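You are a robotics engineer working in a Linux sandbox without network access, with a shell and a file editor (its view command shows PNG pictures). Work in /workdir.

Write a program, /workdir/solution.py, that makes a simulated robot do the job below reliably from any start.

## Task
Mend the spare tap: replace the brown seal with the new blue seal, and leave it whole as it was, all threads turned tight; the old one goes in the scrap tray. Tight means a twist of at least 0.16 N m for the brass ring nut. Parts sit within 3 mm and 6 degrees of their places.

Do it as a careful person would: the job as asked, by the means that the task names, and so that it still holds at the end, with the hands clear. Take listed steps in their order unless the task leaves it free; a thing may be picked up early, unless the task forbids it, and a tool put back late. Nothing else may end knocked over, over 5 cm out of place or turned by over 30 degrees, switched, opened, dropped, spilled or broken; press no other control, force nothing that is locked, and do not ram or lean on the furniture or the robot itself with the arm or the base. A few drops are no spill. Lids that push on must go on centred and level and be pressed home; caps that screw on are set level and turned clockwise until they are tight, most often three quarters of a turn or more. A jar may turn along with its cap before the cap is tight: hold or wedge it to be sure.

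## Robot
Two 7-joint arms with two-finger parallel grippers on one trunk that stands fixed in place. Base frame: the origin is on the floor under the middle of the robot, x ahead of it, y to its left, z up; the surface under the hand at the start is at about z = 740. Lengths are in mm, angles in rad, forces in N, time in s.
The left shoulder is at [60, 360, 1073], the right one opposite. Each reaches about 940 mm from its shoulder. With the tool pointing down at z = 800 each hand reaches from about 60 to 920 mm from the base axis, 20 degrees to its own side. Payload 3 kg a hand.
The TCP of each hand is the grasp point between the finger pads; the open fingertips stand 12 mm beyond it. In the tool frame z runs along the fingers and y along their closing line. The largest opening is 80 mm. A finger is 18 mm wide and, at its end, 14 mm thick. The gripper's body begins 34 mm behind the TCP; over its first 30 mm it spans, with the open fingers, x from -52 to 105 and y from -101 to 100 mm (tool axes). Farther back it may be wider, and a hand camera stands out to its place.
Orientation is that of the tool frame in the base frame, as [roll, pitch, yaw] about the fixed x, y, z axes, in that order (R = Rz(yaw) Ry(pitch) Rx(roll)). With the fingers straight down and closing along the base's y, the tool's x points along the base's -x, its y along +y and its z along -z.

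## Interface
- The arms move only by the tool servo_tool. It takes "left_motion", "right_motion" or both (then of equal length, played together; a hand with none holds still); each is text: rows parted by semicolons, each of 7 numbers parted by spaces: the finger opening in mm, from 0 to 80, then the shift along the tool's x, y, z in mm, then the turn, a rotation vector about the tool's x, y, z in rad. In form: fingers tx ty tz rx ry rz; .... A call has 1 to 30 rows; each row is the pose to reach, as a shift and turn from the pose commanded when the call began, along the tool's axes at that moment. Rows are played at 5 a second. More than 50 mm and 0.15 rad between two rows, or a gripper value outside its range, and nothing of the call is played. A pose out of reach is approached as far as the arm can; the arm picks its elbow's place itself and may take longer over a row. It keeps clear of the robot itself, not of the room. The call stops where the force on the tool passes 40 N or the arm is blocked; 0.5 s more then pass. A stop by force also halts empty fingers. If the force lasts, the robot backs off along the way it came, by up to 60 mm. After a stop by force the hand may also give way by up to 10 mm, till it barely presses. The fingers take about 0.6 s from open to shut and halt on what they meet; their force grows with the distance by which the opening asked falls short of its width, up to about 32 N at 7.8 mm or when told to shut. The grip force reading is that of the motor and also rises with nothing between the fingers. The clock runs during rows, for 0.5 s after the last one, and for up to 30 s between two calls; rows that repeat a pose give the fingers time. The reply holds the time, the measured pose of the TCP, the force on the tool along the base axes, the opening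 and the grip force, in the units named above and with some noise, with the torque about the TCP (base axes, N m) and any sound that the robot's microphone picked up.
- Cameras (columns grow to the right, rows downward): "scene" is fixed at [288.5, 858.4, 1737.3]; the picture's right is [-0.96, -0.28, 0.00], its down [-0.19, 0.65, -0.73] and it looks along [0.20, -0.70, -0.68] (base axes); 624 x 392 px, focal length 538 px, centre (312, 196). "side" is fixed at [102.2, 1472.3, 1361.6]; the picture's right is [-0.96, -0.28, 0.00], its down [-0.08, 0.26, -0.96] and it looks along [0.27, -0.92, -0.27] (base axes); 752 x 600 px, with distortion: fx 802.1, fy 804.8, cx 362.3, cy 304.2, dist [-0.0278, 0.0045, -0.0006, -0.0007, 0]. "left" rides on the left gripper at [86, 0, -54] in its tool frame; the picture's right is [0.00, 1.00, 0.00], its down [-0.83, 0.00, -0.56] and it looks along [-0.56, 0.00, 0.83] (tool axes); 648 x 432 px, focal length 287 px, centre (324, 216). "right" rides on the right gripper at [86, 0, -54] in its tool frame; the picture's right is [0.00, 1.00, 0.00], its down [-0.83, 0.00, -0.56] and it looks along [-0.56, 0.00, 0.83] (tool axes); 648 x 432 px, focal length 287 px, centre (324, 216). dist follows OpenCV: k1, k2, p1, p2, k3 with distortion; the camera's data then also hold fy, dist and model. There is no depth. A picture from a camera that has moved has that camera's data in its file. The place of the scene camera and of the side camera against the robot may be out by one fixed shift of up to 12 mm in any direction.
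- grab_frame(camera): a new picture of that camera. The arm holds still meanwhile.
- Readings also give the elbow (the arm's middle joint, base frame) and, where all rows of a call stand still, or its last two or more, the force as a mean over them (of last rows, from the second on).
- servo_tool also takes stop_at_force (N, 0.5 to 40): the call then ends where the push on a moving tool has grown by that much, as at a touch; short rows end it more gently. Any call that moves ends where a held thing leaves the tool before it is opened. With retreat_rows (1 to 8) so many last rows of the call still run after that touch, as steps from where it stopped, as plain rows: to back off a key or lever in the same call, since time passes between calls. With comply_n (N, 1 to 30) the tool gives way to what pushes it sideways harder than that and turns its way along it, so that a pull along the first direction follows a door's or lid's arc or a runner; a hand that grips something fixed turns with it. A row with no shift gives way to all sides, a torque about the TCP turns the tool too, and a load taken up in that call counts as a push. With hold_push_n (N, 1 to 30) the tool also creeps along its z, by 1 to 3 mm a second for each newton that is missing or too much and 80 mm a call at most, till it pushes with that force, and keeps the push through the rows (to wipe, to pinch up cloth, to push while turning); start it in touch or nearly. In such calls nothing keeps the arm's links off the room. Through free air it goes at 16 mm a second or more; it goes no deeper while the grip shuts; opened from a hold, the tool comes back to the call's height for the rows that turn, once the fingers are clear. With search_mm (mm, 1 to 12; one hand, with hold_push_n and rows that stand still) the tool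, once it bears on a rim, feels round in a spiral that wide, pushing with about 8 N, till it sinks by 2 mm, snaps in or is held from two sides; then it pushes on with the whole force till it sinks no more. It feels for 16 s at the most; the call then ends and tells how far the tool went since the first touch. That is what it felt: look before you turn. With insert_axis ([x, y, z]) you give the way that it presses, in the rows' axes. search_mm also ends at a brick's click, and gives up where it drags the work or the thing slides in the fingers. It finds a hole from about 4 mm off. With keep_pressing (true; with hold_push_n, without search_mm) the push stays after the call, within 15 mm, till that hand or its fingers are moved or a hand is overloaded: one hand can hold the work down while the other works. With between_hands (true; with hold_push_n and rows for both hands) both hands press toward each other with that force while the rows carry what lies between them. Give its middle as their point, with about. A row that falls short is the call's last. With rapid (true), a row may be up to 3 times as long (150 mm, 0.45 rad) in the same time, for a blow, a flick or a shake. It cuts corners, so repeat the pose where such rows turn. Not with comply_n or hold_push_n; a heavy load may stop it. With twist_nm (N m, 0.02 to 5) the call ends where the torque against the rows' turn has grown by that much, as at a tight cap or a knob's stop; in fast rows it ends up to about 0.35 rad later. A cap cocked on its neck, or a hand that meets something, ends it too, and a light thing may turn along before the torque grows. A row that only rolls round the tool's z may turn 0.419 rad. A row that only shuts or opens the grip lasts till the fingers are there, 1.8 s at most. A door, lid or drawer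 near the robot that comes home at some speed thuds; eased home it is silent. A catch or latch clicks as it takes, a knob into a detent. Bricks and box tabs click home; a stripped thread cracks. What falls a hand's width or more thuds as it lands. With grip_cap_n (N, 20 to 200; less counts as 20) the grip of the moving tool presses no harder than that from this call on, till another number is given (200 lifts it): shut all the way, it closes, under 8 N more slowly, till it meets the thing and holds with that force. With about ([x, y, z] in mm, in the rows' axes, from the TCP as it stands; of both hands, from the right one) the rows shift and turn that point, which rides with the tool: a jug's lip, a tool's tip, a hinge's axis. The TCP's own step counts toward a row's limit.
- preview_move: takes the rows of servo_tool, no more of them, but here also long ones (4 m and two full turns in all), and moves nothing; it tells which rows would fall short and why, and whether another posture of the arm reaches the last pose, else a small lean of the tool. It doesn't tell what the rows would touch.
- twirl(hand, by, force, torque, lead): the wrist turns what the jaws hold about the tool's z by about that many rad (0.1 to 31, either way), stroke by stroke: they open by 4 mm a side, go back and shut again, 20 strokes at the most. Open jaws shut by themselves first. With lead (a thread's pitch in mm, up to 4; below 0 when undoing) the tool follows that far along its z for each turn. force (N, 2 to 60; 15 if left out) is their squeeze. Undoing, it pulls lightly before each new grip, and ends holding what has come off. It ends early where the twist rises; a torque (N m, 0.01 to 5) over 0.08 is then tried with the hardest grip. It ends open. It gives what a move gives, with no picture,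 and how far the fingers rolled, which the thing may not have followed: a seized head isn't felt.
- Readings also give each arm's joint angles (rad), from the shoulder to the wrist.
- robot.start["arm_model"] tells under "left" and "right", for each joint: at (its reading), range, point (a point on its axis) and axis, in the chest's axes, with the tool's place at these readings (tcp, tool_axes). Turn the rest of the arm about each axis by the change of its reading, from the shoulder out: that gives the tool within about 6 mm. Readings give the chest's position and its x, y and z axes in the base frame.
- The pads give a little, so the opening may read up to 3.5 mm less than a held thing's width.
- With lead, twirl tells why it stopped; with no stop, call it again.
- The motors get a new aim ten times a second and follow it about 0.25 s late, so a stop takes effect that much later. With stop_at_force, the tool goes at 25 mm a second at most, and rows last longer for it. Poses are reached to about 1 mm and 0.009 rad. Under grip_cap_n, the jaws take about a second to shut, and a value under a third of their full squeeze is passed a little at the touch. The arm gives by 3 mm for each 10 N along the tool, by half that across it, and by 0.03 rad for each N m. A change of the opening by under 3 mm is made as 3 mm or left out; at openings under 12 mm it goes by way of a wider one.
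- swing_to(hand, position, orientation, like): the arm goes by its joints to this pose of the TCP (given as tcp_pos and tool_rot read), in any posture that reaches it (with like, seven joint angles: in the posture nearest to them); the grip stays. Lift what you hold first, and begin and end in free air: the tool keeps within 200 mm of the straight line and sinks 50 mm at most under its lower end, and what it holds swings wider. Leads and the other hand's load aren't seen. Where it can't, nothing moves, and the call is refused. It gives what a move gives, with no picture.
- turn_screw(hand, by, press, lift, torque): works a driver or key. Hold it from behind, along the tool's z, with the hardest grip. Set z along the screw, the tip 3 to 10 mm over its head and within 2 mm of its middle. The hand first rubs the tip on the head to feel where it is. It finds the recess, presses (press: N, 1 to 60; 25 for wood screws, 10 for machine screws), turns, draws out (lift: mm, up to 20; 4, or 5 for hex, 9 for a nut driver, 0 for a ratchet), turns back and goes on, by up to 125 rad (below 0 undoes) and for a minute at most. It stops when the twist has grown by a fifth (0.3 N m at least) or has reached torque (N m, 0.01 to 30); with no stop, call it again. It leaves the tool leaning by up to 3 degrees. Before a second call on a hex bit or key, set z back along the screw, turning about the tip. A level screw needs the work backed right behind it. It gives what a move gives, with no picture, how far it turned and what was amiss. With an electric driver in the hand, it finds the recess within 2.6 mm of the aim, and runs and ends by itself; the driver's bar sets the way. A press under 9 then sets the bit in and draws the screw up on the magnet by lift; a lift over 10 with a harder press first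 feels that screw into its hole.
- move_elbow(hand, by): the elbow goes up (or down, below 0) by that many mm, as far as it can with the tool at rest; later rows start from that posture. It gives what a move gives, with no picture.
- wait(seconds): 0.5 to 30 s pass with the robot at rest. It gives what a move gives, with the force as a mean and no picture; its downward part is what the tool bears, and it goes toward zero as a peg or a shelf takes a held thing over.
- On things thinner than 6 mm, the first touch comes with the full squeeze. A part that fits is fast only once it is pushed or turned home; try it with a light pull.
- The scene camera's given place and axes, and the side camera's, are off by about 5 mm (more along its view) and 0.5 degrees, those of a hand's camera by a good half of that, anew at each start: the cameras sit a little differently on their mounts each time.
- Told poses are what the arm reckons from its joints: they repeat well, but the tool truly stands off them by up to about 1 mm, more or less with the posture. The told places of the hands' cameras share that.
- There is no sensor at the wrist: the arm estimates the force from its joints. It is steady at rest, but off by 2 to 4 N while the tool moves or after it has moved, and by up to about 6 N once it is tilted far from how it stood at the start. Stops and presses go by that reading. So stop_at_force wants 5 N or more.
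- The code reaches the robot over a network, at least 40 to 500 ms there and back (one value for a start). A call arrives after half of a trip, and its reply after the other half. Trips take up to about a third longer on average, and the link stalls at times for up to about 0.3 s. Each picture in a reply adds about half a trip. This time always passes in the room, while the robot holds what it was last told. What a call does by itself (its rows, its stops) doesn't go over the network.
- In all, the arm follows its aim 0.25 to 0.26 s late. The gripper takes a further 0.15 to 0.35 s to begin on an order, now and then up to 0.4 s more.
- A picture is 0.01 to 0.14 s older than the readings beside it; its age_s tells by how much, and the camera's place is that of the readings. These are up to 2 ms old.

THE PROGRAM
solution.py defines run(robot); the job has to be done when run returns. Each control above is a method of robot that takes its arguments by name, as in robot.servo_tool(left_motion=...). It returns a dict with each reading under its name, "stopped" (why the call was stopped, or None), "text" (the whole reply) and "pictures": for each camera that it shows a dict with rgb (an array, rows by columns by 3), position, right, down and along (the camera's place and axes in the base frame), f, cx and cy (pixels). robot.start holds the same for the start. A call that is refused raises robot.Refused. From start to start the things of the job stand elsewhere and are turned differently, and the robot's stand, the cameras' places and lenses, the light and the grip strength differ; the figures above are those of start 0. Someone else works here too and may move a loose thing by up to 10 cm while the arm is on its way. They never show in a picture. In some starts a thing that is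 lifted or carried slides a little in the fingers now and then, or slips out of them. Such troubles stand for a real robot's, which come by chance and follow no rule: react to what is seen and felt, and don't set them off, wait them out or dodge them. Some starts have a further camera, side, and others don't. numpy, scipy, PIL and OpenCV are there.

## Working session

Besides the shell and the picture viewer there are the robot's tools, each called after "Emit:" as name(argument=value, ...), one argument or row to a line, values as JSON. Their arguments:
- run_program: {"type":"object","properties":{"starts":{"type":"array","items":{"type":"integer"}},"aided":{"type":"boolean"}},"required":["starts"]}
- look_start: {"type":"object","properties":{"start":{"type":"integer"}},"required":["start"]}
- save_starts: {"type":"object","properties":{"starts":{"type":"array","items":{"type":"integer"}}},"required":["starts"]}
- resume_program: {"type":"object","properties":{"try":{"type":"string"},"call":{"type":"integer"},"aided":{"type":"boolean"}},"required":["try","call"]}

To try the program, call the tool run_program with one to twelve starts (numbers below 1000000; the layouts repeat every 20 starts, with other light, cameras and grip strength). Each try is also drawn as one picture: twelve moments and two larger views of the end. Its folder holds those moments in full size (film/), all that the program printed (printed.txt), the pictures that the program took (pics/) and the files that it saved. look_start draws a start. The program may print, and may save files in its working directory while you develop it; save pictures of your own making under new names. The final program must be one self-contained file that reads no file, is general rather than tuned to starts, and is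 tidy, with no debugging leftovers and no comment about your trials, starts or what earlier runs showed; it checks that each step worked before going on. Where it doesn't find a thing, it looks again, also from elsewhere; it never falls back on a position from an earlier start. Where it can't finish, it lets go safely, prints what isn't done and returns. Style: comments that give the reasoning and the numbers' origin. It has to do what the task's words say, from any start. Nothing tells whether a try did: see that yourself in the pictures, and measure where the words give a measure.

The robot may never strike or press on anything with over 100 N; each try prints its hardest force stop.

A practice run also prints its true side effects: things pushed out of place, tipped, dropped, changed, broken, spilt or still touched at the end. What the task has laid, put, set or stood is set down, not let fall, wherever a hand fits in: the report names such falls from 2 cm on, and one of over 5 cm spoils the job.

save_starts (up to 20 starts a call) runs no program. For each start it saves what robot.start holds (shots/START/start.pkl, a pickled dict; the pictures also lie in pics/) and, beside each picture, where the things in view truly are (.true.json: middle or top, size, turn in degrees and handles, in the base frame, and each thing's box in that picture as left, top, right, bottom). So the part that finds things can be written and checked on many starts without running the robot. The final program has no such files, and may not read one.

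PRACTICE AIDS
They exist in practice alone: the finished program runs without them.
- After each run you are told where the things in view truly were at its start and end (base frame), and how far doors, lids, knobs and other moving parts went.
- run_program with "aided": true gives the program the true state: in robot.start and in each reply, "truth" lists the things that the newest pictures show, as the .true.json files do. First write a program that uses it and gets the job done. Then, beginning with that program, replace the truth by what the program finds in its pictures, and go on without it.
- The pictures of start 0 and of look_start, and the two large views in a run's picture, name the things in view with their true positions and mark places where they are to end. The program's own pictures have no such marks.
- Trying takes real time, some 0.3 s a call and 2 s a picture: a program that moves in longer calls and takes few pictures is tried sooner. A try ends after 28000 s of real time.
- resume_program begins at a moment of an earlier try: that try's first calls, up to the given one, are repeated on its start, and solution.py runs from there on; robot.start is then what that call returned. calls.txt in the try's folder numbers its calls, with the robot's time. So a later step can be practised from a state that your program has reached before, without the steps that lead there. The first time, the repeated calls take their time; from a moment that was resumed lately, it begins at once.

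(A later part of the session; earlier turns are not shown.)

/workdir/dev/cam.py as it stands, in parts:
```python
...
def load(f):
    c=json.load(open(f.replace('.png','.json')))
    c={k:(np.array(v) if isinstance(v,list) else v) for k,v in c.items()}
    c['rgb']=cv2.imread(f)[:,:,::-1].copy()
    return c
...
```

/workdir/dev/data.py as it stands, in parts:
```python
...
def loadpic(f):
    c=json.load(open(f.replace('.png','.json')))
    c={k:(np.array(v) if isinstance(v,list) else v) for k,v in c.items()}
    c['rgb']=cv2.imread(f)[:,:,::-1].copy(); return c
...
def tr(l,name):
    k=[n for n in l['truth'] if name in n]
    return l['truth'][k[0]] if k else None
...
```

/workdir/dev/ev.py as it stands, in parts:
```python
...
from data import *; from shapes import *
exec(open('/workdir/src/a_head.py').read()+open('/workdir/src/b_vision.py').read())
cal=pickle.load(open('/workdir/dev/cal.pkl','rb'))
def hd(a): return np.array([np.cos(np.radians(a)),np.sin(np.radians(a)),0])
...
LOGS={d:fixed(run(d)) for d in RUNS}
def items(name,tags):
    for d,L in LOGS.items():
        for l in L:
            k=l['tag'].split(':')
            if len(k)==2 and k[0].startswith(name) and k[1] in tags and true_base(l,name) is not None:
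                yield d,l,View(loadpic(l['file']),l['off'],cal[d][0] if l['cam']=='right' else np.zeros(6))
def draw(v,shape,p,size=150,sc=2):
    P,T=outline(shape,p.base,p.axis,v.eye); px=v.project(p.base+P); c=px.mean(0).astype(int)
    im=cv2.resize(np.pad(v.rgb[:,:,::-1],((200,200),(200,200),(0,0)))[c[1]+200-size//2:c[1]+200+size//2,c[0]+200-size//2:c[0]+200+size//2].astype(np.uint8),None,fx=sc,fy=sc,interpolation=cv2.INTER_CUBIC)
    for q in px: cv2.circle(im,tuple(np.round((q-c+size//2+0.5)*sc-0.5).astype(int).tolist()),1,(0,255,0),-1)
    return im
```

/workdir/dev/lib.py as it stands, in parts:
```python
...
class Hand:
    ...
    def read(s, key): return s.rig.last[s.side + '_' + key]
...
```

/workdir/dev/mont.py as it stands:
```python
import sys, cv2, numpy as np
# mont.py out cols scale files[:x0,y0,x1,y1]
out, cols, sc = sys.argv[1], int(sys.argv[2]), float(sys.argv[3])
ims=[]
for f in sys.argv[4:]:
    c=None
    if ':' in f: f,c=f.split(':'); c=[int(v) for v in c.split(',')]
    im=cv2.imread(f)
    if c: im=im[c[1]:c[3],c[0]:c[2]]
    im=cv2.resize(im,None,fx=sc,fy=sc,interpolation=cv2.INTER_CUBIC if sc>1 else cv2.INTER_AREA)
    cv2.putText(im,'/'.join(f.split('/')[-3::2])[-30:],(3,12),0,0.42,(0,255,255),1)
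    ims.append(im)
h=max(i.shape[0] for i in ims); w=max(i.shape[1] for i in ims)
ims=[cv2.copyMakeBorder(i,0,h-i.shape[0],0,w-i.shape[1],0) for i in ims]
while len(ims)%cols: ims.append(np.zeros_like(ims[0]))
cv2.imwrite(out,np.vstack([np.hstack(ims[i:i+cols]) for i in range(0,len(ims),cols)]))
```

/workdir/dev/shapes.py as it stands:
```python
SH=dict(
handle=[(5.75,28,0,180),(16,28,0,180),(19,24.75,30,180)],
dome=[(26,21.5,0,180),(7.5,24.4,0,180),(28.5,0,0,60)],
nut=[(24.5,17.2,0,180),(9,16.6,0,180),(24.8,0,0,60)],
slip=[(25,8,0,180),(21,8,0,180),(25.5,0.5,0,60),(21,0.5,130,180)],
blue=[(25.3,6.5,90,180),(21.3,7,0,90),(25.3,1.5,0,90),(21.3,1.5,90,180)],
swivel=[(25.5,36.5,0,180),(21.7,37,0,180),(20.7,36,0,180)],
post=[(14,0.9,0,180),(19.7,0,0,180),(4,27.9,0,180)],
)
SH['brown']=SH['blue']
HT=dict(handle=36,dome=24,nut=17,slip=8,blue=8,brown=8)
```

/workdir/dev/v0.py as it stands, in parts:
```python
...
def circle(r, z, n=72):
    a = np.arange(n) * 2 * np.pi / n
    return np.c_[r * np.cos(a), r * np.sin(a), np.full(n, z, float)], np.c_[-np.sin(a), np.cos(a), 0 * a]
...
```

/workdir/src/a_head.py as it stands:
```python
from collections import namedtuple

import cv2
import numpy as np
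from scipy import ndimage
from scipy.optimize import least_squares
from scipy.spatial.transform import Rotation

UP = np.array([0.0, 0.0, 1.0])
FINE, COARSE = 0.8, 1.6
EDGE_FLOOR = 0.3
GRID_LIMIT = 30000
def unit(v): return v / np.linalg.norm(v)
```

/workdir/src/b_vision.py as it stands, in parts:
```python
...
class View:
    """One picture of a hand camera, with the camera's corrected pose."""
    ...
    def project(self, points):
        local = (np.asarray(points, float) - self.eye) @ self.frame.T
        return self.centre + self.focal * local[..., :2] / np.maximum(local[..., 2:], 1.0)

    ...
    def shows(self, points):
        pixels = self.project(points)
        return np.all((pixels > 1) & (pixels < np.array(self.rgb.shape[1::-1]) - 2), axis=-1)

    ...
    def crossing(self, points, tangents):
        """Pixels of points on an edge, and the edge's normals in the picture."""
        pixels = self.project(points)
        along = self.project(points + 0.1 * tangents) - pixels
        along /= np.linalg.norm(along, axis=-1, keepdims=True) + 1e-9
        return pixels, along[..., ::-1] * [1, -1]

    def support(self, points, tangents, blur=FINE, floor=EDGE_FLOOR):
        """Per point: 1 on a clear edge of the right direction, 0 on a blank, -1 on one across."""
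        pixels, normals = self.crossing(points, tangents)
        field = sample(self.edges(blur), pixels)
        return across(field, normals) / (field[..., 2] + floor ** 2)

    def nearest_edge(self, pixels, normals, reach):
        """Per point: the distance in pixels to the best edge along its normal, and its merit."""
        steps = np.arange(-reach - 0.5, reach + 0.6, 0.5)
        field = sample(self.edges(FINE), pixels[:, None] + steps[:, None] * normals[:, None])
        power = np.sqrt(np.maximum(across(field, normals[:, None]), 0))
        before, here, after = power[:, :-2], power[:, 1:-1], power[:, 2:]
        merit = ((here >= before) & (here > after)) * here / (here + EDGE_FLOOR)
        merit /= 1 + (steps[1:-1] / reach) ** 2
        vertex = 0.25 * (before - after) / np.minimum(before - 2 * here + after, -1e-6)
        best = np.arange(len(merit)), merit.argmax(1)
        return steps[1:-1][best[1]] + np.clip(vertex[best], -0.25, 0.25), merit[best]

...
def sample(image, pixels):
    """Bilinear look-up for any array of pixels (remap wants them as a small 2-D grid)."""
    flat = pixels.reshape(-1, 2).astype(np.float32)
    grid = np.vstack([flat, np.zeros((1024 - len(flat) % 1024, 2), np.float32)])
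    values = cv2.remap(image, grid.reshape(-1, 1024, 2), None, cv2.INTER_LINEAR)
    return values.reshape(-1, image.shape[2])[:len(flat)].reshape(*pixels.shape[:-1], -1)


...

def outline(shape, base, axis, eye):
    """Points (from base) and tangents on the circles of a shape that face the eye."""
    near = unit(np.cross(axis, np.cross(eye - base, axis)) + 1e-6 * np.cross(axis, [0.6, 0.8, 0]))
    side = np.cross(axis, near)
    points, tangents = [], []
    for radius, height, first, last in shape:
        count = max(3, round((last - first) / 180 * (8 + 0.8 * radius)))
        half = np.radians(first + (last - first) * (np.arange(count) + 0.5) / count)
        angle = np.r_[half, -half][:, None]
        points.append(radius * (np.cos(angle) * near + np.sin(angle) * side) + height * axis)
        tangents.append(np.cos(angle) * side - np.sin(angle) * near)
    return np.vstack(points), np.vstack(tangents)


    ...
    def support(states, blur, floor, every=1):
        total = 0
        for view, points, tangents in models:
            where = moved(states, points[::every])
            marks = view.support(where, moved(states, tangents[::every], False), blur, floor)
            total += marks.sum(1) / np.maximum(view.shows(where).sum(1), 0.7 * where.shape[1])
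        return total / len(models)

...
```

View /tmp/m.png

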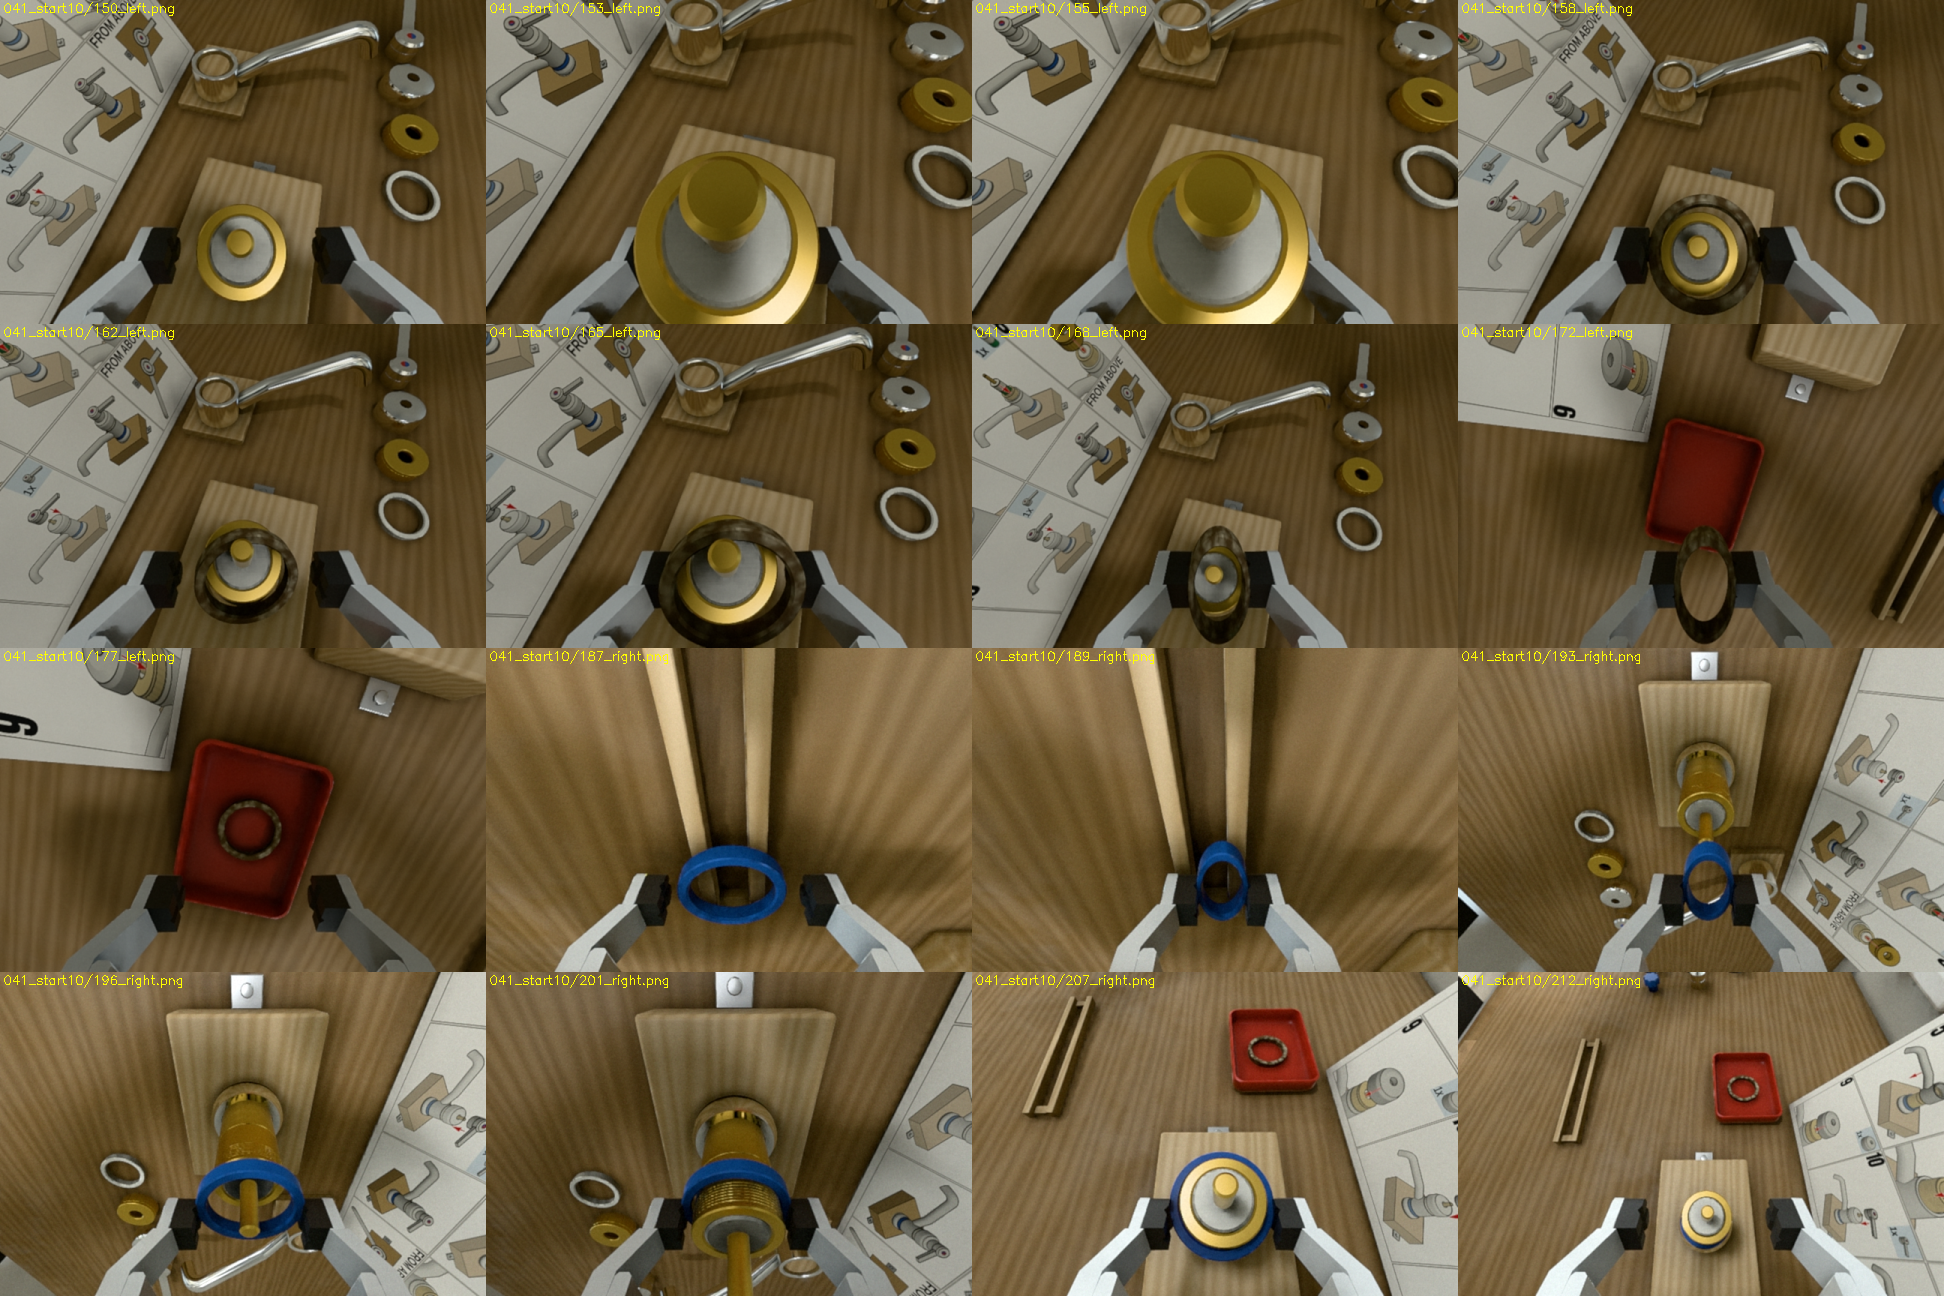

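```bash
cd /workdir && cat > /tmp/t1.py <<'EOF'
exec(open('/workdir/dev/ev.py').read())
ims=[]
for d,L in LOGS.items():
    tap=None
    for l in L:
        t=tr(l,'dome')
        if t is not None and tap is None: tap=np.array(t['centre'],float)*[1,1,0]
    peg=tap+[80,-180,782]
    for l in [l for l in L if l['tag']=='dot'][1:2]+[l for l in L if l['tag']=='brown:above'][:0]:
        v=View(loadpic(l['file']),l['off'],cal[d][0])
        c=v.project(peg).astype(int)
        im=np.pad(v.rgb[:,:,::-1],((200,200),(200,200),(0,0)))[c[1]+130:c[1]+250,c[0]+130:c[0]+270].astype(np.uint8)
        ims.append(cv2.resize(im,None,fx=2.5,fy=2.5,interpolation=cv2.INTER_CUBIC))
while len(ims)%5: ims.append(ims[0]*0)
cv2.imwrite('/tmp/m.png',np.vstack([np.hstack(ims[i:i+5]) for i in range(0,len(ims),5)]))
print(list(LOGS))
import json
t=json.load(open(glob.glob('/workdir/shots/3/pics/*scene.true.json')[0]))
print(t if len(str(t))<3000 else str(t)[:3000])
EOF
python /tmp/t1.py
```

```text
['/workdir/runs/035_start2', '/workdir/runs/035_start3', '/workdir/runs/040_start4', '/workdir/runs/040_start5', '/workdir/runs/040_start6', '/workdir/runs/040_start8', '/workdir/runs/041_start10', '/workdir/runs/041_start11', '/workdir/runs/041_start12', '/workdir/runs/041_start13', '/workdir/runs/041_start14', '/workdir/runs/041_start15', '/workdir/runs/041_start7', '/workdir/runs/041_start9']
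{'time_s': 0.0, 'things': [{'name': 'foot gasket', 'centre': [685.0, 0.0, 777.0], 'size': [58.0, 58.0, 4.0], 'yaw': -90.0, 'tilt': 0, 'foot_top_z': [775.0, 779.0], 'box': [224, 237, 250, 244]}, {'name': 'foot flange', 'centre': [685.0, 0.0, 785.0], 'size': [58.0, 58.0, 12.0], 'yaw': -90.0, 'tilt': 0, 'foot_top_z': [779.0, 791.0], 'box': [223, 227, 251, 242]}, {'name': 'blue seal', 'centre': [459.0, 88.0, 756.0], 'size': [51.0, 51.0, 8.0], 'yaw': -97.0, 'tilt': 0, 'foot_top_z': [752.0, 760.0], 'box': [325, 289, 354, 315]}, {'name': 'swivel spout', 'centre': [621.0, 45.0, 839.0], 'size': [207.0, 51.0, 83.0], 'yaw': 145.0, 'tilt': 1, 'foot_top_z': [796.0, 883.0], 'box': [222, 212, 254, 234]}, {'name': 'slip ring', 'centre': [685.0, 0.0, 840.0], 'size': [51.0, 51.0, 8.0], 'yaw': -90.0, 'tilt': 0, 'foot_top_z': [835.0, 844.0], 'box': [224, 212, 249, 220]}, {'name': 'dome cover', 'centre': [685.0, 0.0, 856.0], 'size': [57.0, 57.0, 24.0], 'yaw': -90.0, 'tilt': 0, 'foot_top_z': [844.0, 868.0], 'box': [218, 192, 250, 218]}, {'name': 'chrome handle', 'centre': [685.0, -37.0, 887.0], 'size': [113.0, 38.0, 36.0], 'yaw': -90.0, 'tilt': 0, 'foot_top_z': [869.0, 906.0], 'box': [222, 152, 254, 204]}, {'name': 'brown seal', 'centre': [685.0, 0.0, 795.0], 'size': [51.0, 51.0, 8.0], 'yaw': -90.0, 'tilt': 0, 'foot_top_z': [791.0, 799.0], 'box': [224, 228, 248, 237]}, {'name': 'scrap', 'top': [755.0, 210.0, 744.0], 'size': [124.0, 94.0], 'yaw': -90.0}, {'name': 'ring rest', 'centre': [468.0, 158.0, 746.0], 'size': [210.0, 34.0, 12.0], 'yaw': -97.0, 'tilt': 0, 'foot_top_z': [740.0, 752.0], 'box': [288, 286, 355, 392]}, {'name': 'blue knob', 'centre': [575.0, 490.0, 753.0], 'size': [34.0, 34.0, 27.0], 'yaw': -90.0, 'tilt': 0, 'foot_top_z': [740.0, 767.0]}, {'name': 'clear housing', 'centre': [565.0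, 580.0, 804.0], 'size': [55.0, 55.0, 128.0], 'yaw': -90.0, 'tilt': 0, 'foot_top_z': [740.0, 868.0]}, {'name': 'swan neck spout', 'centre': [675.0, 479.0, 810.0], 'size': [83.0, 32.0, 141.0], 'yaw': -90.0, 'tilt': 0, 'foot_top_z': [740.0, 881.0]}, {'name': 'clear housing', 'centre': [665.0, 580.0, 804.0], 'size': [55.0, 55.0, 128.0], 'yaw': -90.0, 'tilt': 0, 'foot_top_z': [740.0, 868.0]}, {'name': 'scrap tray', 'centre': [755.0, 210.0, 751.0], 'size': [130.0, 100.0, 22.0], 'yaw': -90.0, 'tilt': 0, 'foot_top_z': [740.0, 762.0], 'box': [111, 281, 196, 359]}]}
```

View /tmp/m.png

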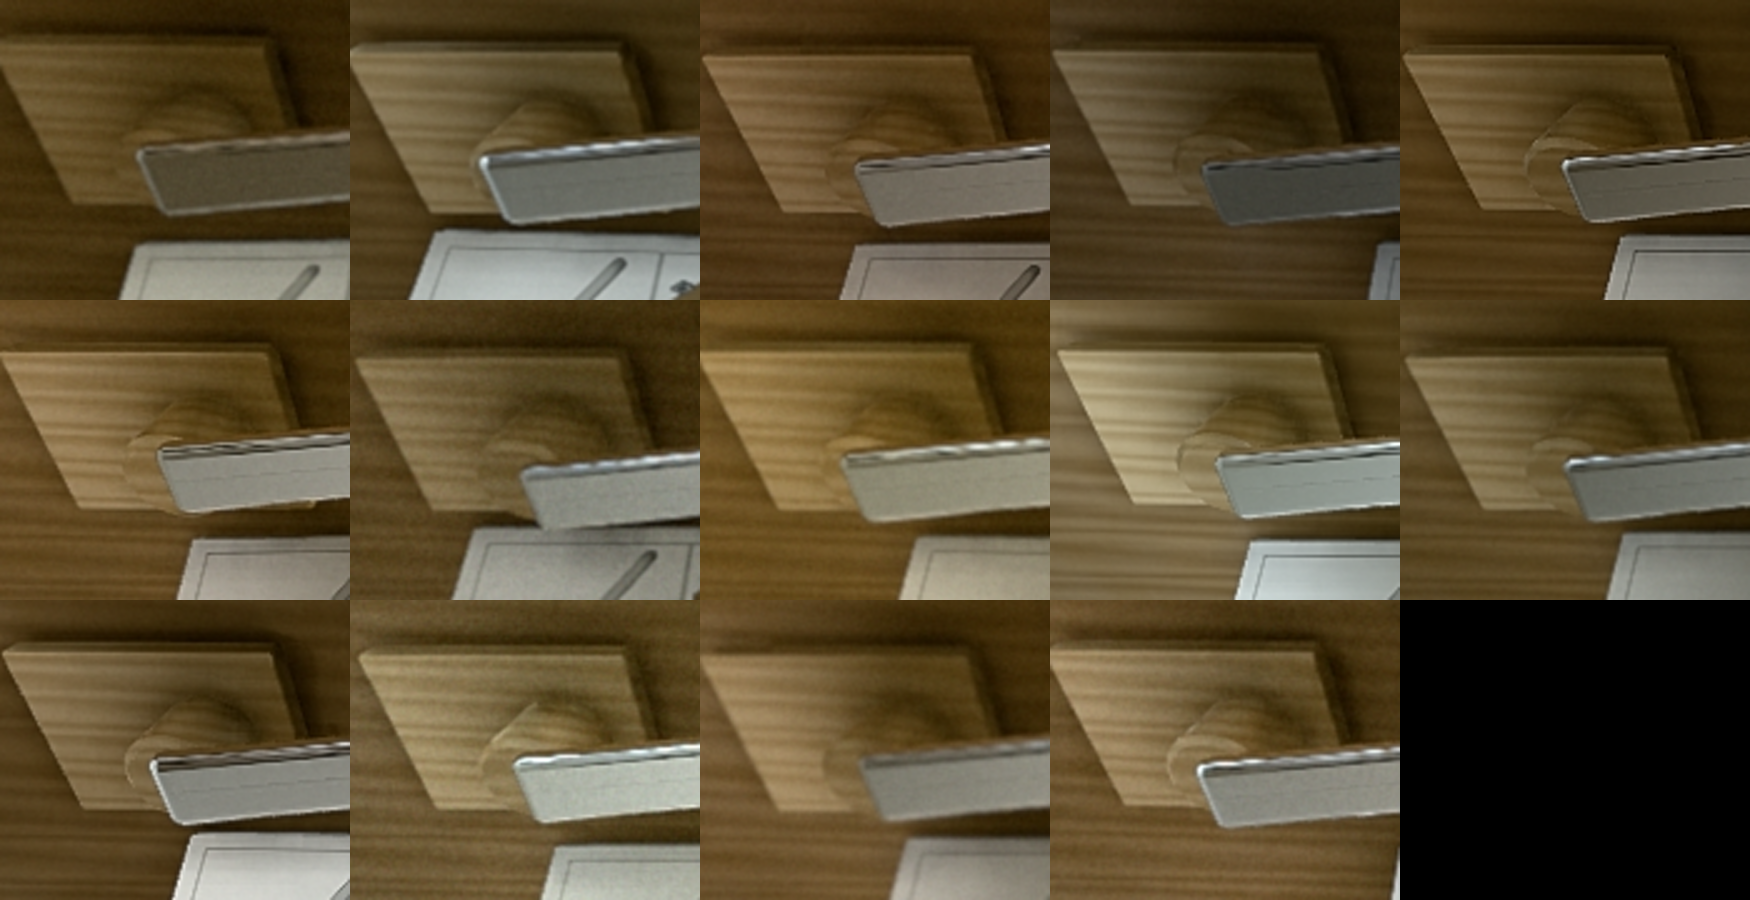

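```bash
cd /workdir && cat > /tmp/t1.py <<'EOF'
exec(open('/workdir/dev/ev.py').read())
def top(v,c,z,half=90,sc=2):
    g=np.arange(-half,half,1/sc); X,Y=np.meshgrid(g,g,indexing='ij')
    P=np.dstack([c[0]-X,c[1]-Y,np.full_like(X,z)])
    return sample(v.rgb,v.project(P))[:,:,::-1].astype(np.uint8).copy()
ims=[]
for d,L in list(LOGS.items())[4:10:2]:
    tap=None
    for l in L:
        t=tr(l,'dome')
        if t is not None and tap is None: tap=np.array(t['centre'],float)*[1,1,0]
    peg=tap+[80,-180,782]
    ls=[l for l in L if l['tag']=='dot' or l['tag']=='survey' and l['cam']=='right']
    for l in ls:
        v=View(loadpic(l['file']),l['off'],cal[d][0])
        im=top(v,peg,752)
        cv2.rectangle(im,(180-110,180-80),(180+110,180+80),(0,255,0),1)
        ims.append(im)
cv2.imwrite('/tmp/m.png',np.vstack([np.hstack(ims[i:i+5]) for i in range(0,len(ims),5)]))
EOF
python /tmp/t1.py
```

```text
(no output)
```

View /tmp/m.png

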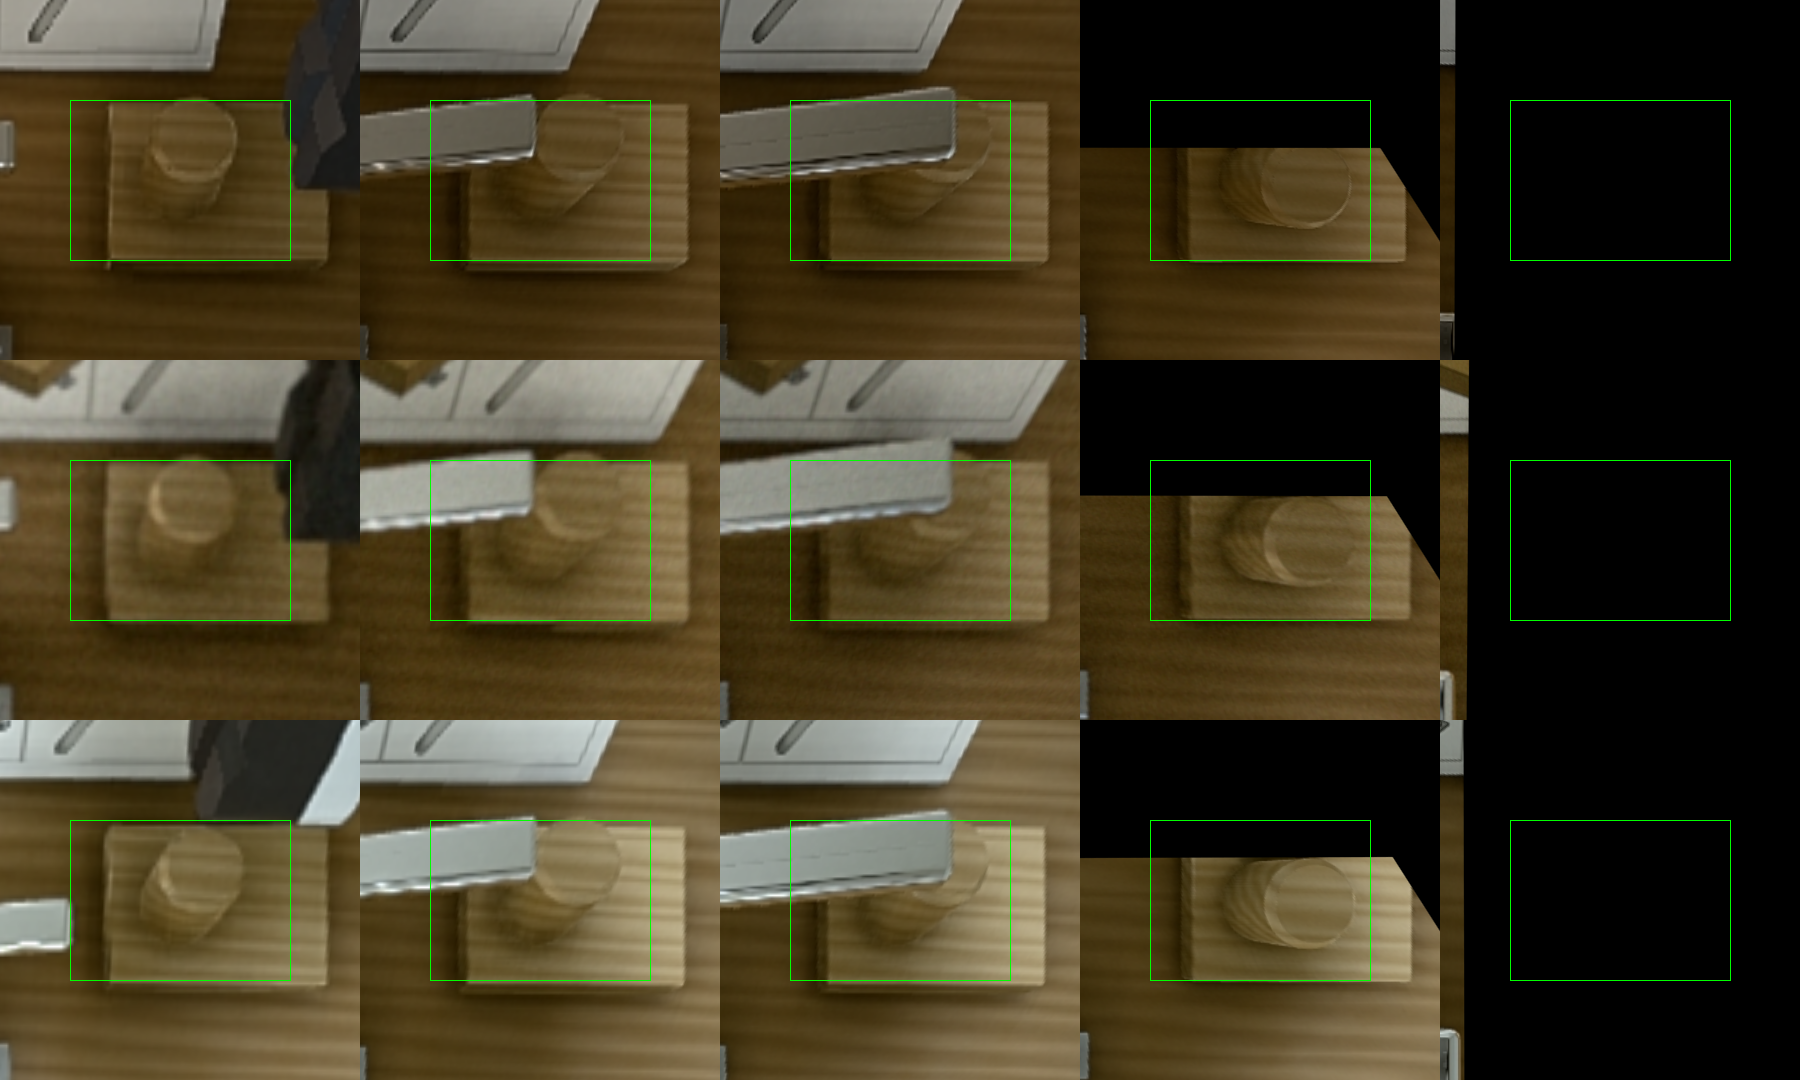

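```bash
cd /workdir && cat > /tmp/t1.py <<'EOF'
exec(open('/workdir/dev/ev.py').read())
from scipy.optimize import minimize
V=[]
for d,L in LOGS.items():
    tap=None
    for l in L:
        t=tr(l,'dome')
        if t is not None and tap is None: tap=np.array(t['centre'],float)*[1,1,0]
    for l in L:
        if l['tag'] in('dot','handle:above','handle:open'):
            V.append((View(loadpic(l['file']),l['off'],cal[d][0]),tap,l['tag']))
def rod(v,a,b,r,n=20):
    P=a+(b-a)*np.linspace(0,1,n)[:,None]; t=unit(b-a); s=unit(np.cross(t,v.eye-a))
    return np.vstack([P+r*s,P-r*s]),np.tile(t,(2*n,1))
def tube(x,r0,r1,blur=FINE):
    tot=[]
    for v,tap,_ in V:
        h=hd(145); a=tap+h*r0+UP*(x[0]+x[1]*(r0-62)); b=tap+h*r1+UP*(x[0]+x[1]*(r1-62))
        P,T=rod(v,a,b,x[2]); s=v.shows(P)
        if s.sum()>10: tot.append(v.support(P,T,blur,1.0)[s].mean())
    return np.mean(tot)
for r0,r1 in((45,90),(90,140),(45,140)):
    best=max(((tube([z,s,9.5],r0,r1),z,s) for z in np.arange(833,846,1.5) for s in np.arange(0.2,0.45,0.03)))
    o=minimize(lambda x:-tube(x*[1,.02,1],r0,r1),[best[1],best[2]/.02,9.5],method='Nelder-Mead',options=dict(maxfev=120,initial_simplex=np.array([best[1],best[2]/.02,9.5])+np.vstack([np.zeros(3),np.eye(3)]))); print(r0,r1,best,o.x*[1,.02,1],o.fun)
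def lever(x,r0=30,r1=85):
    tot=[]
    for v,tap,_ in V:
        h=hd(-90); s_=hd(0); P=[];T=[]
        for sg in(1,-1):
            a=tap+h*r0+UP*x[0]+sg*x[2]*s_; b=tap+h*r1+UP*x[1]+sg*x[3]*s_
            p,t=rod(v,a,b,0,10); P.append(p);T.append(t)
        P=np.vstack(P);T=np.vstack(T); s=v.shows(P)
        if s.sum()>10: tot.append(v.support(P,T,FINE,1.0)[s].mean())
    return np.mean(tot)
best=max(((lever([a,b,w,w]),a,b,w) for a in np.arange(888,900,2.) for b in np.arange(898,908,2.) for w in (7,8,9)))
x0=np.array([best[1],best[2],best[3],best[3]],float)
o=minimize(lambda x:-lever(x),x0,method='Nelder-Mead',options=dict(maxfev=150,initial_simplex=x0+np.vstack([np.zeros(4),np.eye(4)]))); print(best,o.x,o.fun)
EOF
python /tmp/t1.py; P=runs/041_start10/pics; python dev/mont.py /tmp/m.png 3 1 $P/019_right.png $P/024_right.png $P/030_right.png $P/303_right.png $P/311_right.png $P/318_right.png
```

```text
45 90 (np.float64(0.18957133396103037), np.float64(836.0), np.float64(0.32)) [837.4    0.38   8.41] -0.2735246188409836
90 140 (np.float64(0.20702240044226056), np.float64(833.0), np.float64(0.44)) [842.57   0.35   7.44] -0.38816995316616276
45 140 (np.float64(0.1908357757675308), np.float64(834.5), np.float64(0.44)) [842.09   0.35   7.21] -0.3724812755498043
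(np.float64(0.46242357871566614), np.float64(894.0), np.float64(902.0), 8) [893.22 902.6    7.93   7.91] -0.4778462133654147
```

View /tmp/m.png

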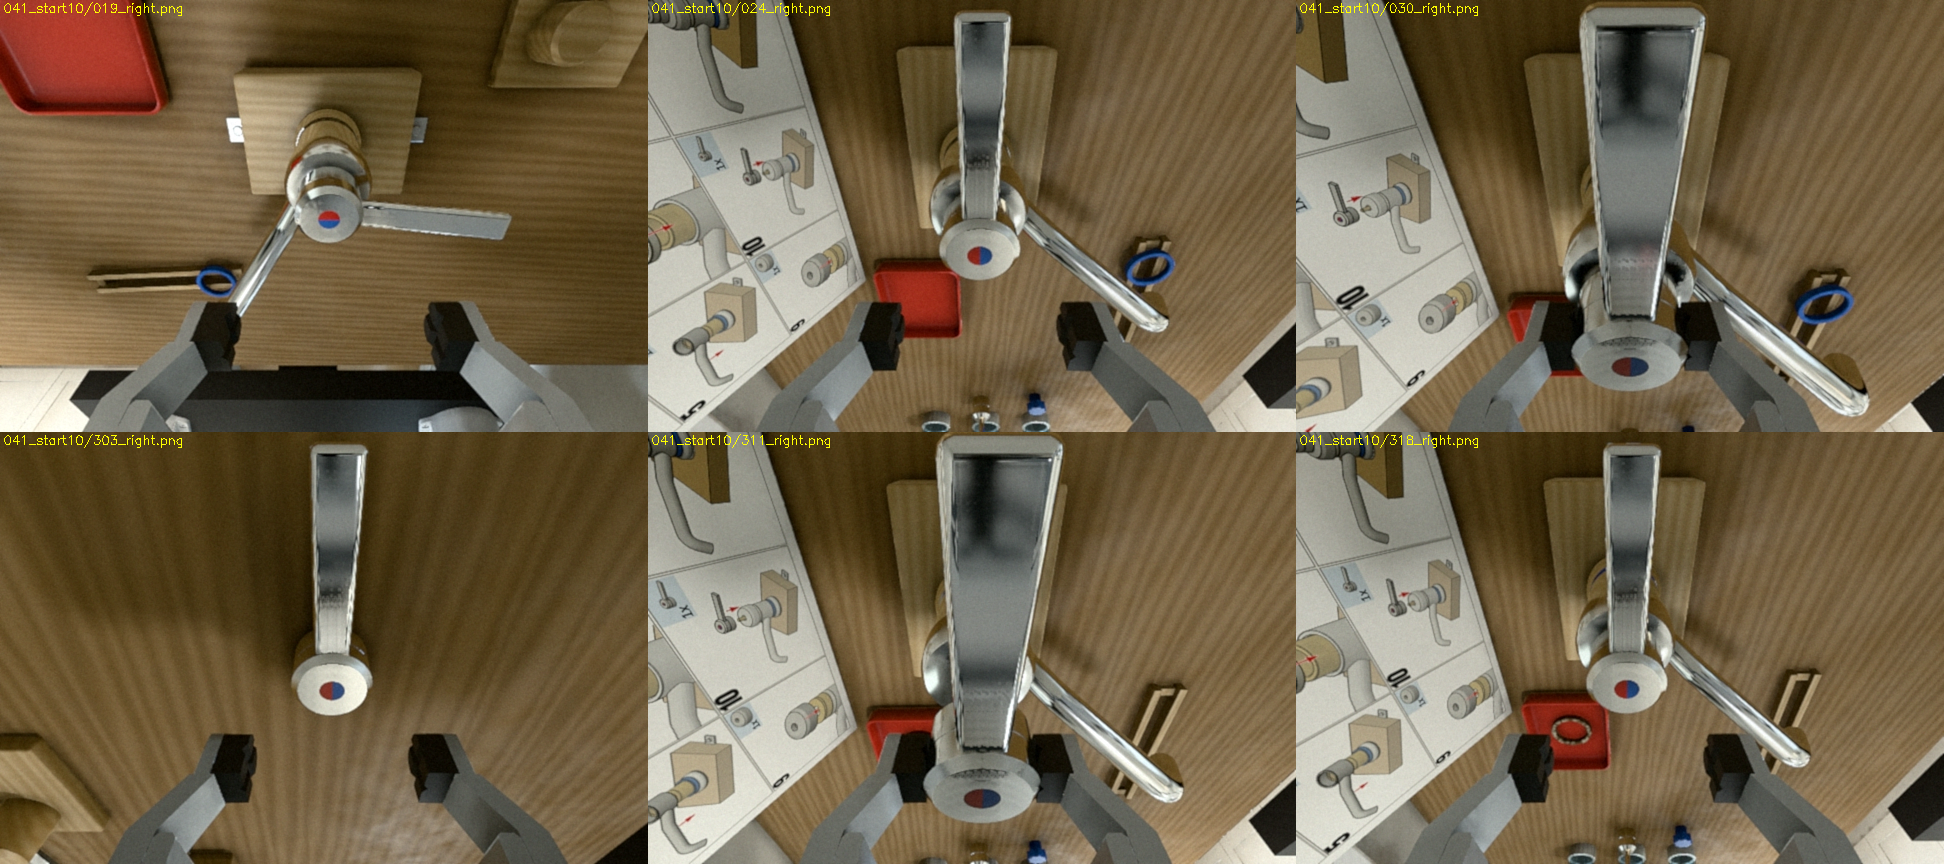

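```bash
cd /workdir && cp src/b_vision.py dev/b_vision_old.py && python - <<'EOF'
s=open('/workdir/src/b_vision.py').read()
i=s.index('def outline(')
s=s[:i]+'''def outline(shape, pose, eye):
    """Points (from the pose's base) and tangents of the edges that an eye there sees, and
    whether each point follows a spin about the axis: circles look the same at any spin."""
    axis, eye = pose.axis, eye - pose.base
    near = unit(np.cross(axis, np.cross(eye, axis)) + 1e-6 * pose.frame[:, 0])
    side = np.cross(axis, near)
    points, tangents, spins = [], [], []
    for radius, height, first, last in shape.circles:
        count = max(3, round((last - first) / 180 * (8 + 0.8 * radius)))
        half = np.radians(first + (last - first) * (np.arange(count) + 0.5) / count)
        angle = np.r_[half, -half][:, None]
        points.append(radius * (np.cos(angle) * near + np.sin(angle) * side) + height * axis)
        tangents.append(np.cos(angle) * side - np.sin(angle) * near)
        spins.append(np.zeros(2 * count))
    for start, end, radius in shape.rods:
        start, end = pose.frame @ start, pose.frame @ end
        flank = radius * unit(np.cross(end - start, eye - start))
        for offset in (flank, -flank) if radius else (0,):
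            points.append(np.linspace(start, end, 14) + offset)
            tangents.append(np.tile(unit(end - start), (14, 1)))
            spins.append(np.ones(14))
    return np.vstack(points), np.vstack(tangents), np.concatenate(spins)


def fit(views, shape, guess, spread, along=np.eye(3), accept=None):
    """Fit a shape to one or more views; None if no pose passes accept.

    spread holds six half-ranges: shifts along the columns of `along` (mm), tilts about its
    first two columns and a spin about the shape's own axis (degrees). A grid over them finds
    the likely poses, the best few are drawn onto the edges by least squares, and the one with
    most support is returned.
    """
    spread = np.array(spread, float)
    models = [(view, *outline(shape, guess, view.eye)) for view in views]
    pivot = guess.axis * np.mean([circle[1] for circle in shape.circles] or 0)

    def tilts(states):
        return Rotation.from_rotvec(np.radians(states[:, 3:5]) @ along[:, :2].T).as_matrix()

    def turned(states, vectors, spins):
        angle = np.radians(states[:, 5, None, None]) * spins[:, None]
        if spread[5]:
            round_axis = np.cross(guess.axis, vectors)
            vectors = (vectors + np.sin(angle) * round_axis
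                       + (1 - np.cos(angle)) * np.cross(guess.axis, round_axis))
        return vectors @ tilts(states).transpose(0, 2, 1)

    def moved(states, points, spins):
        shifts = guess.base + pivot + states[:, :3] @ along.T
        return turned(states, points - pivot, spins) + shifts[:, None]

    def support(states, blur, floor, every=1):
        total = 0
        for view, *model in models:
            points, tangents, spins = (values[::every] for values in model)
            where = moved(states, points, spins)
            marks = view.support(where, turned(states, tangents, spins), blur, floor)
            total += marks.sum(1) / np.maximum(view.shows(where).sum(1), 0.7 * len(points))
        return total / len(models)

    def slopes(view, points, tangents, spins, state):
        """Pixels and normals of the outline, and how fast it moves across with each value."""
        pixels, normals = view.crossing(moved(state[None], points, spins)[0],
                                        turned(state[None], tangents, spins)[0])
        motion = view.project(moved(state + 0.1 * np.eye(6), points, spins)) - pixels
        return pixels, normals, 10 * (motion * normals).sum(-1).T

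    def refine(state):
        stiffness = np.diag(1 / np.maximum(spread, 1e-3) ** 2)
        for reach in (3, 2, 1.5, 1.5):
            rows = []
            for model in models:
                pixels, normals, slope = slopes(*model, state)
                rows.append(np.c_[slope, model[0].nearest_edge(pixels, normals, reach)])
            rows = np.vstack(rows)
            slope, miss, merit, step = rows[:, :6], rows[:, 6], rows[:, 7], np.zeros(6)
            for _ in range(4):
                weight = 0.3 * merit / (1 + ((miss - slope @ step) / 0.8) ** 2)
                step = np.linalg.solve(slope.T @ (slope * weight[:, None]) + stiffness,
                                       slope.T @ (weight * miss) - stiffness @ state)
            state = state + step
        return state

    def pose_of(state, score):
        spin = Rotation.from_rotvec(np.radians(state[5]) * guess.axis).as_matrix()
        return Pose(moved(state[None], np.zeros((1, 3)), np.zeros(1))[0, 0],
                    tilts(state[None])[0] @ spin @ guess.frame, score)

    # Grid steps move the outline by about 2 px, the width of a blurred edge.
    speeds = [np.sqrt((slopes(*model, np.zeros(6))[2] ** 2).mean(0)) for model in models]
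    steps = spread * np.max(speeds, axis=0) / 2.0
    while np.prod(2 * np.round(steps) + 1) > GRID_LIMIT:
        steps *= 0.93
    ticks = [np.linspace(-half, half, 2 * count + 1) if count else [0.0]
             for half, count in zip(spread, np.round(steps).astype(int))]
    grid = np.stack(np.meshgrid(*ticks, indexing='ij'), -1)
    states = grid.reshape(-1, 6)
    scores = np.concatenate([support(states[k:k + 4000], COARSE, EDGE_FLOOR / 2, 2)
                             for k in range(0, len(states), 4000)]).reshape(grid.shape[:-1])
    peaks = np.flatnonzero(scores == ndimage.maximum_filter(scores, 3))
    states = np.array([refine(states[k]) for k in peaks[np.argsort(-scores.flat[peaks])[:10]]])
    poses = map(pose_of, states, support(states, FINE, EDGE_FLOOR))
    return max(filter(accept, poses), key=lambda pose: pose.score, default=None)
'''
s=s.replace("""        return steps[1:-1][best[1]] + np.clip(vertex[best], -0.25, 0.25), merit[best]""","""        return np.c_[steps[1:-1][best[1]] + np.clip(vertex[best], -0.25, 0.25), merit[best]]""")
open('/workdir/src/b_vision.py','w').write(s)
open('/workdir/src/a_head.py','w').write('''from collections import namedtuple

import cv2
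import numpy as np
from scipy import ndimage
from scipy.optimize import least_squares
from scipy.spatial.transform import Rotation

UP = np.array([0.0, 0.0, 1.0])
FINE, COARSE = 0.8, 1.6
EDGE_FLOOR = 0.3
GRID_LIMIT = 30000
def unit(v): return v / np.linalg.norm(v)
def level(h): return Rotation.from_euler('z', h, degrees=True).as_matrix()
Shape = namedtuple('Shape', 'circles rods', defaults=((),))
class Pose(namedtuple('Pose', 'base frame score', defaults=(np.eye(3), 0.0))):
    @property
    def axis(self): return self.frame[:, 2]
    @property
    def heading(self): return np.degrees(np.arctan2(self.frame[1,0], self.frame[0,0]))
    @property
    def lean(self): return np.degrees(np.arccos(min(1, self.frame[2,2])))
''')
open('/workdir/dev/shapes.py','w').write('''
SEAL=[(25.3,6.5,90,180),(21.3,7,0,90),(25.3,1.5,0,90),(21.3,1.5,90,180)]
PL=[(-39.5,-75,12),(39.5,-75,12),(39.5,35,12),(-39.5,35,12)]
SH=dict(
handle=([(5.75,28,0,180),(16,28,0,180),(19,24.75,30,180)],[((30,8,24.2),(85,8,33.6),0),((30,-8,24.2),(85,-8,33.6),0)]),
dome=([(26,21.5,0,180),(7.5,24.4,0,180),(28.5,0,0,60)],[]),
nut=([(24.5,17.2,0,180),(9,16.6,0,180),(24.8,0,0,60)],[]),
slip=([(25,8,0,180),(21,8,0,180),(25.5,0.5,0,60),(21,0.5,130,180)],[]),
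blue=(SEAL,[]),brown=(SEAL,[]),
swivel=([(25.5,36.5,0,180),(21.7,37,0,180),(20.7,36,0,180)],[((35,0,30.3),(140,0,68),9.5)]),
post=([(14,0.9,0,180),(19.7,0,0,180),(4,27.9,0,180)],[]),
peg=([(17.7,42,0,180),(20,40,0,180)],[(PL[k-1],PL[k],0) for k in range(4)]),
)
HT=dict(handle=36,dome=24,nut=17,slip=8,blue=8,brown=8)
''')
s=open('/workdir/dev/ev.py').read()
s=s.replace("cal=pickle","SH={k:Shape(*v) for k,v in SH.items()}\ncal=pickle").replace("P,T=outline(shape,p.base,p.axis,v.eye)","P,T,_=outline(shape,p,v.eye)")
s+='''
def tap_of(d):
    for l in LOGS[d]:
        t=tr(l,'dome')
        if t is not None: return np.array(t['centre'],float)*[1,1,0]
def view_of(d,l): return View(loadpic(l['file']),l['off'],cal[d][0] if l['cam']=='right' else np.zeros(6))
def sheet(ims,n=7,f='/tmp/m.png'):
    ims=list(ims)
    while len(ims)%n: ims.append(ims[0]*0)
    cv2.imwrite(f,np.vstack([np.hstack(ims[i:i+n]) for i in range(0,len(ims),n)]))
'''
open('/workdir/dev/ev.py','w').write(s)
EOF
cat > /tmp/t1.py <<'EOF'
exec(open('/workdir/dev/ev.py').read())
for d,L in LOGS.items():
    tap=tap_of(d); t0=time.time()
    vs=[view_of(d,l) for l in L if l['tag']=='dot' or l['tag']=='survey' and l['cam']=='right']
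    p=fit(vs[:3],SH['peg'],Pose(tap+[70,-160,740]),(60,60,0,0,0,8))
    q=fit(vs[:3],Shape(SH['peg'].circles),p,(3,3,0,0,0,0))
    s=fit(vs[:4],Shape([],SH['swivel'].rods),Pose(tap+UP*799,level(0)),(0,0,0,0,0,180))
    h=fit(vs[:4],Shape([],SH['handle'].rods),Pose(tap+UP*869,level(0)),(0,0,0,0,0,180))
    print(d[-8:],'peg',p.base-tap-[80,-180,740],'%.1f %.2f'%(p.heading,p.score),q.base-tap-[80,-180,740],'%.2f'%q.score,'spout %.1f %.2f lever %.1f %.2f'%(s.heading,s.score,h.heading,h.score),'%.1fs'%(time.time()-t0))
EOF
python /tmp/t1.py
```

```text
5_start2 peg [-3.78 -1.2   0.  ] -0.5 0.31 [ 0.25 -4.61  0.  ] 0.30 spout 144.8 0.46 lever -90.8 0.83 1.4s
5_start3 peg [ 3.5  -0.45  0.  ] -0.9 0.41 [ 4.67 -0.63  0.  ] 0.35 spout 144.7 0.64 lever -89.4 0.82 1.4s
0_start4 peg [-0.12  1.73  0.  ] 0.1 0.36 [ 3.41 -0.43  0.  ] 0.36 spout 144.7 0.58 lever -89.7 0.93 1.3s
0_start5 peg [-1.7   1.33 -0.  ] 0.1 0.31 [ 1.81 -1.75  0.  ] 0.26 spout 144.8 0.53 lever -89.9 0.81 1.8s
0_start6 peg [-0.94  1.03  0.  ] -0.0 0.34 [ 2.34 -1.25  0.  ] 0.39 spout 144.8 0.64 lever -90.2 0.83 1.1s
0_start8 peg [-1.57  0.62 -0.  ] 0.3 0.29 [ 2.07 -1.98  0.  ] 0.26 spout 145.5 0.51 lever -89.8 0.68 1.3s
_start10 peg [-1.1   1.05  0.  ] 0.3 0.35 [ 2.94 -1.13  0.  ] 0.35 spout 145.1 0.60 lever -89.5 0.90 1.7s
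_start11 peg [ 2.85 -0.31 -0.  ] -0.7 0.26 [ 4.39 -2.76  0.  ] 0.23 spout 144.9 0.56 lever -89.5 0.76 2.2s
_start12 peg [0.74 0.11 0.  ] -3.8 0.36 [ 0.84 -0.77  0.  ] 0.35 spout 145.0 0.59 lever -90.4 0.91 1.4s
_start13 peg [-0.84  1.95  0.  ] -0.1 0.34 [ 1.84 -0.47  0.  ] 0.30 spout 145.4 0.47 lever -89.7 0.87 1.6s
_start14 peg [-1.3   1.16 -0.  ] 0.2 0.37 [ 2.52 -1.85  0.  ] 0.43 spout 145.1 0.67 lever -89.7 0.82 1.6s
_start15 peg [-0.7   3.06 -0.  ] -0.1 0.40 [2.5  0.74 0.  ] 0.37 spout 144.8 0.58 lever -90.0 0.93 2.0s
1_start7 peg [-1.36 -0.5   0.  ] -0.2 0.30 [ 1.82 -3.14  0.  ] 0.23 spout 145.5 0.50 lever -90.1 0.85 1.5s
1_start9 peg [-2.78 -0.98 -0.  ] -0.3 0.37 [ 0.04 -3.68  0.  ] 0.32 spout 145.4 0.59 lever -90.3 0.84 2.1s
```

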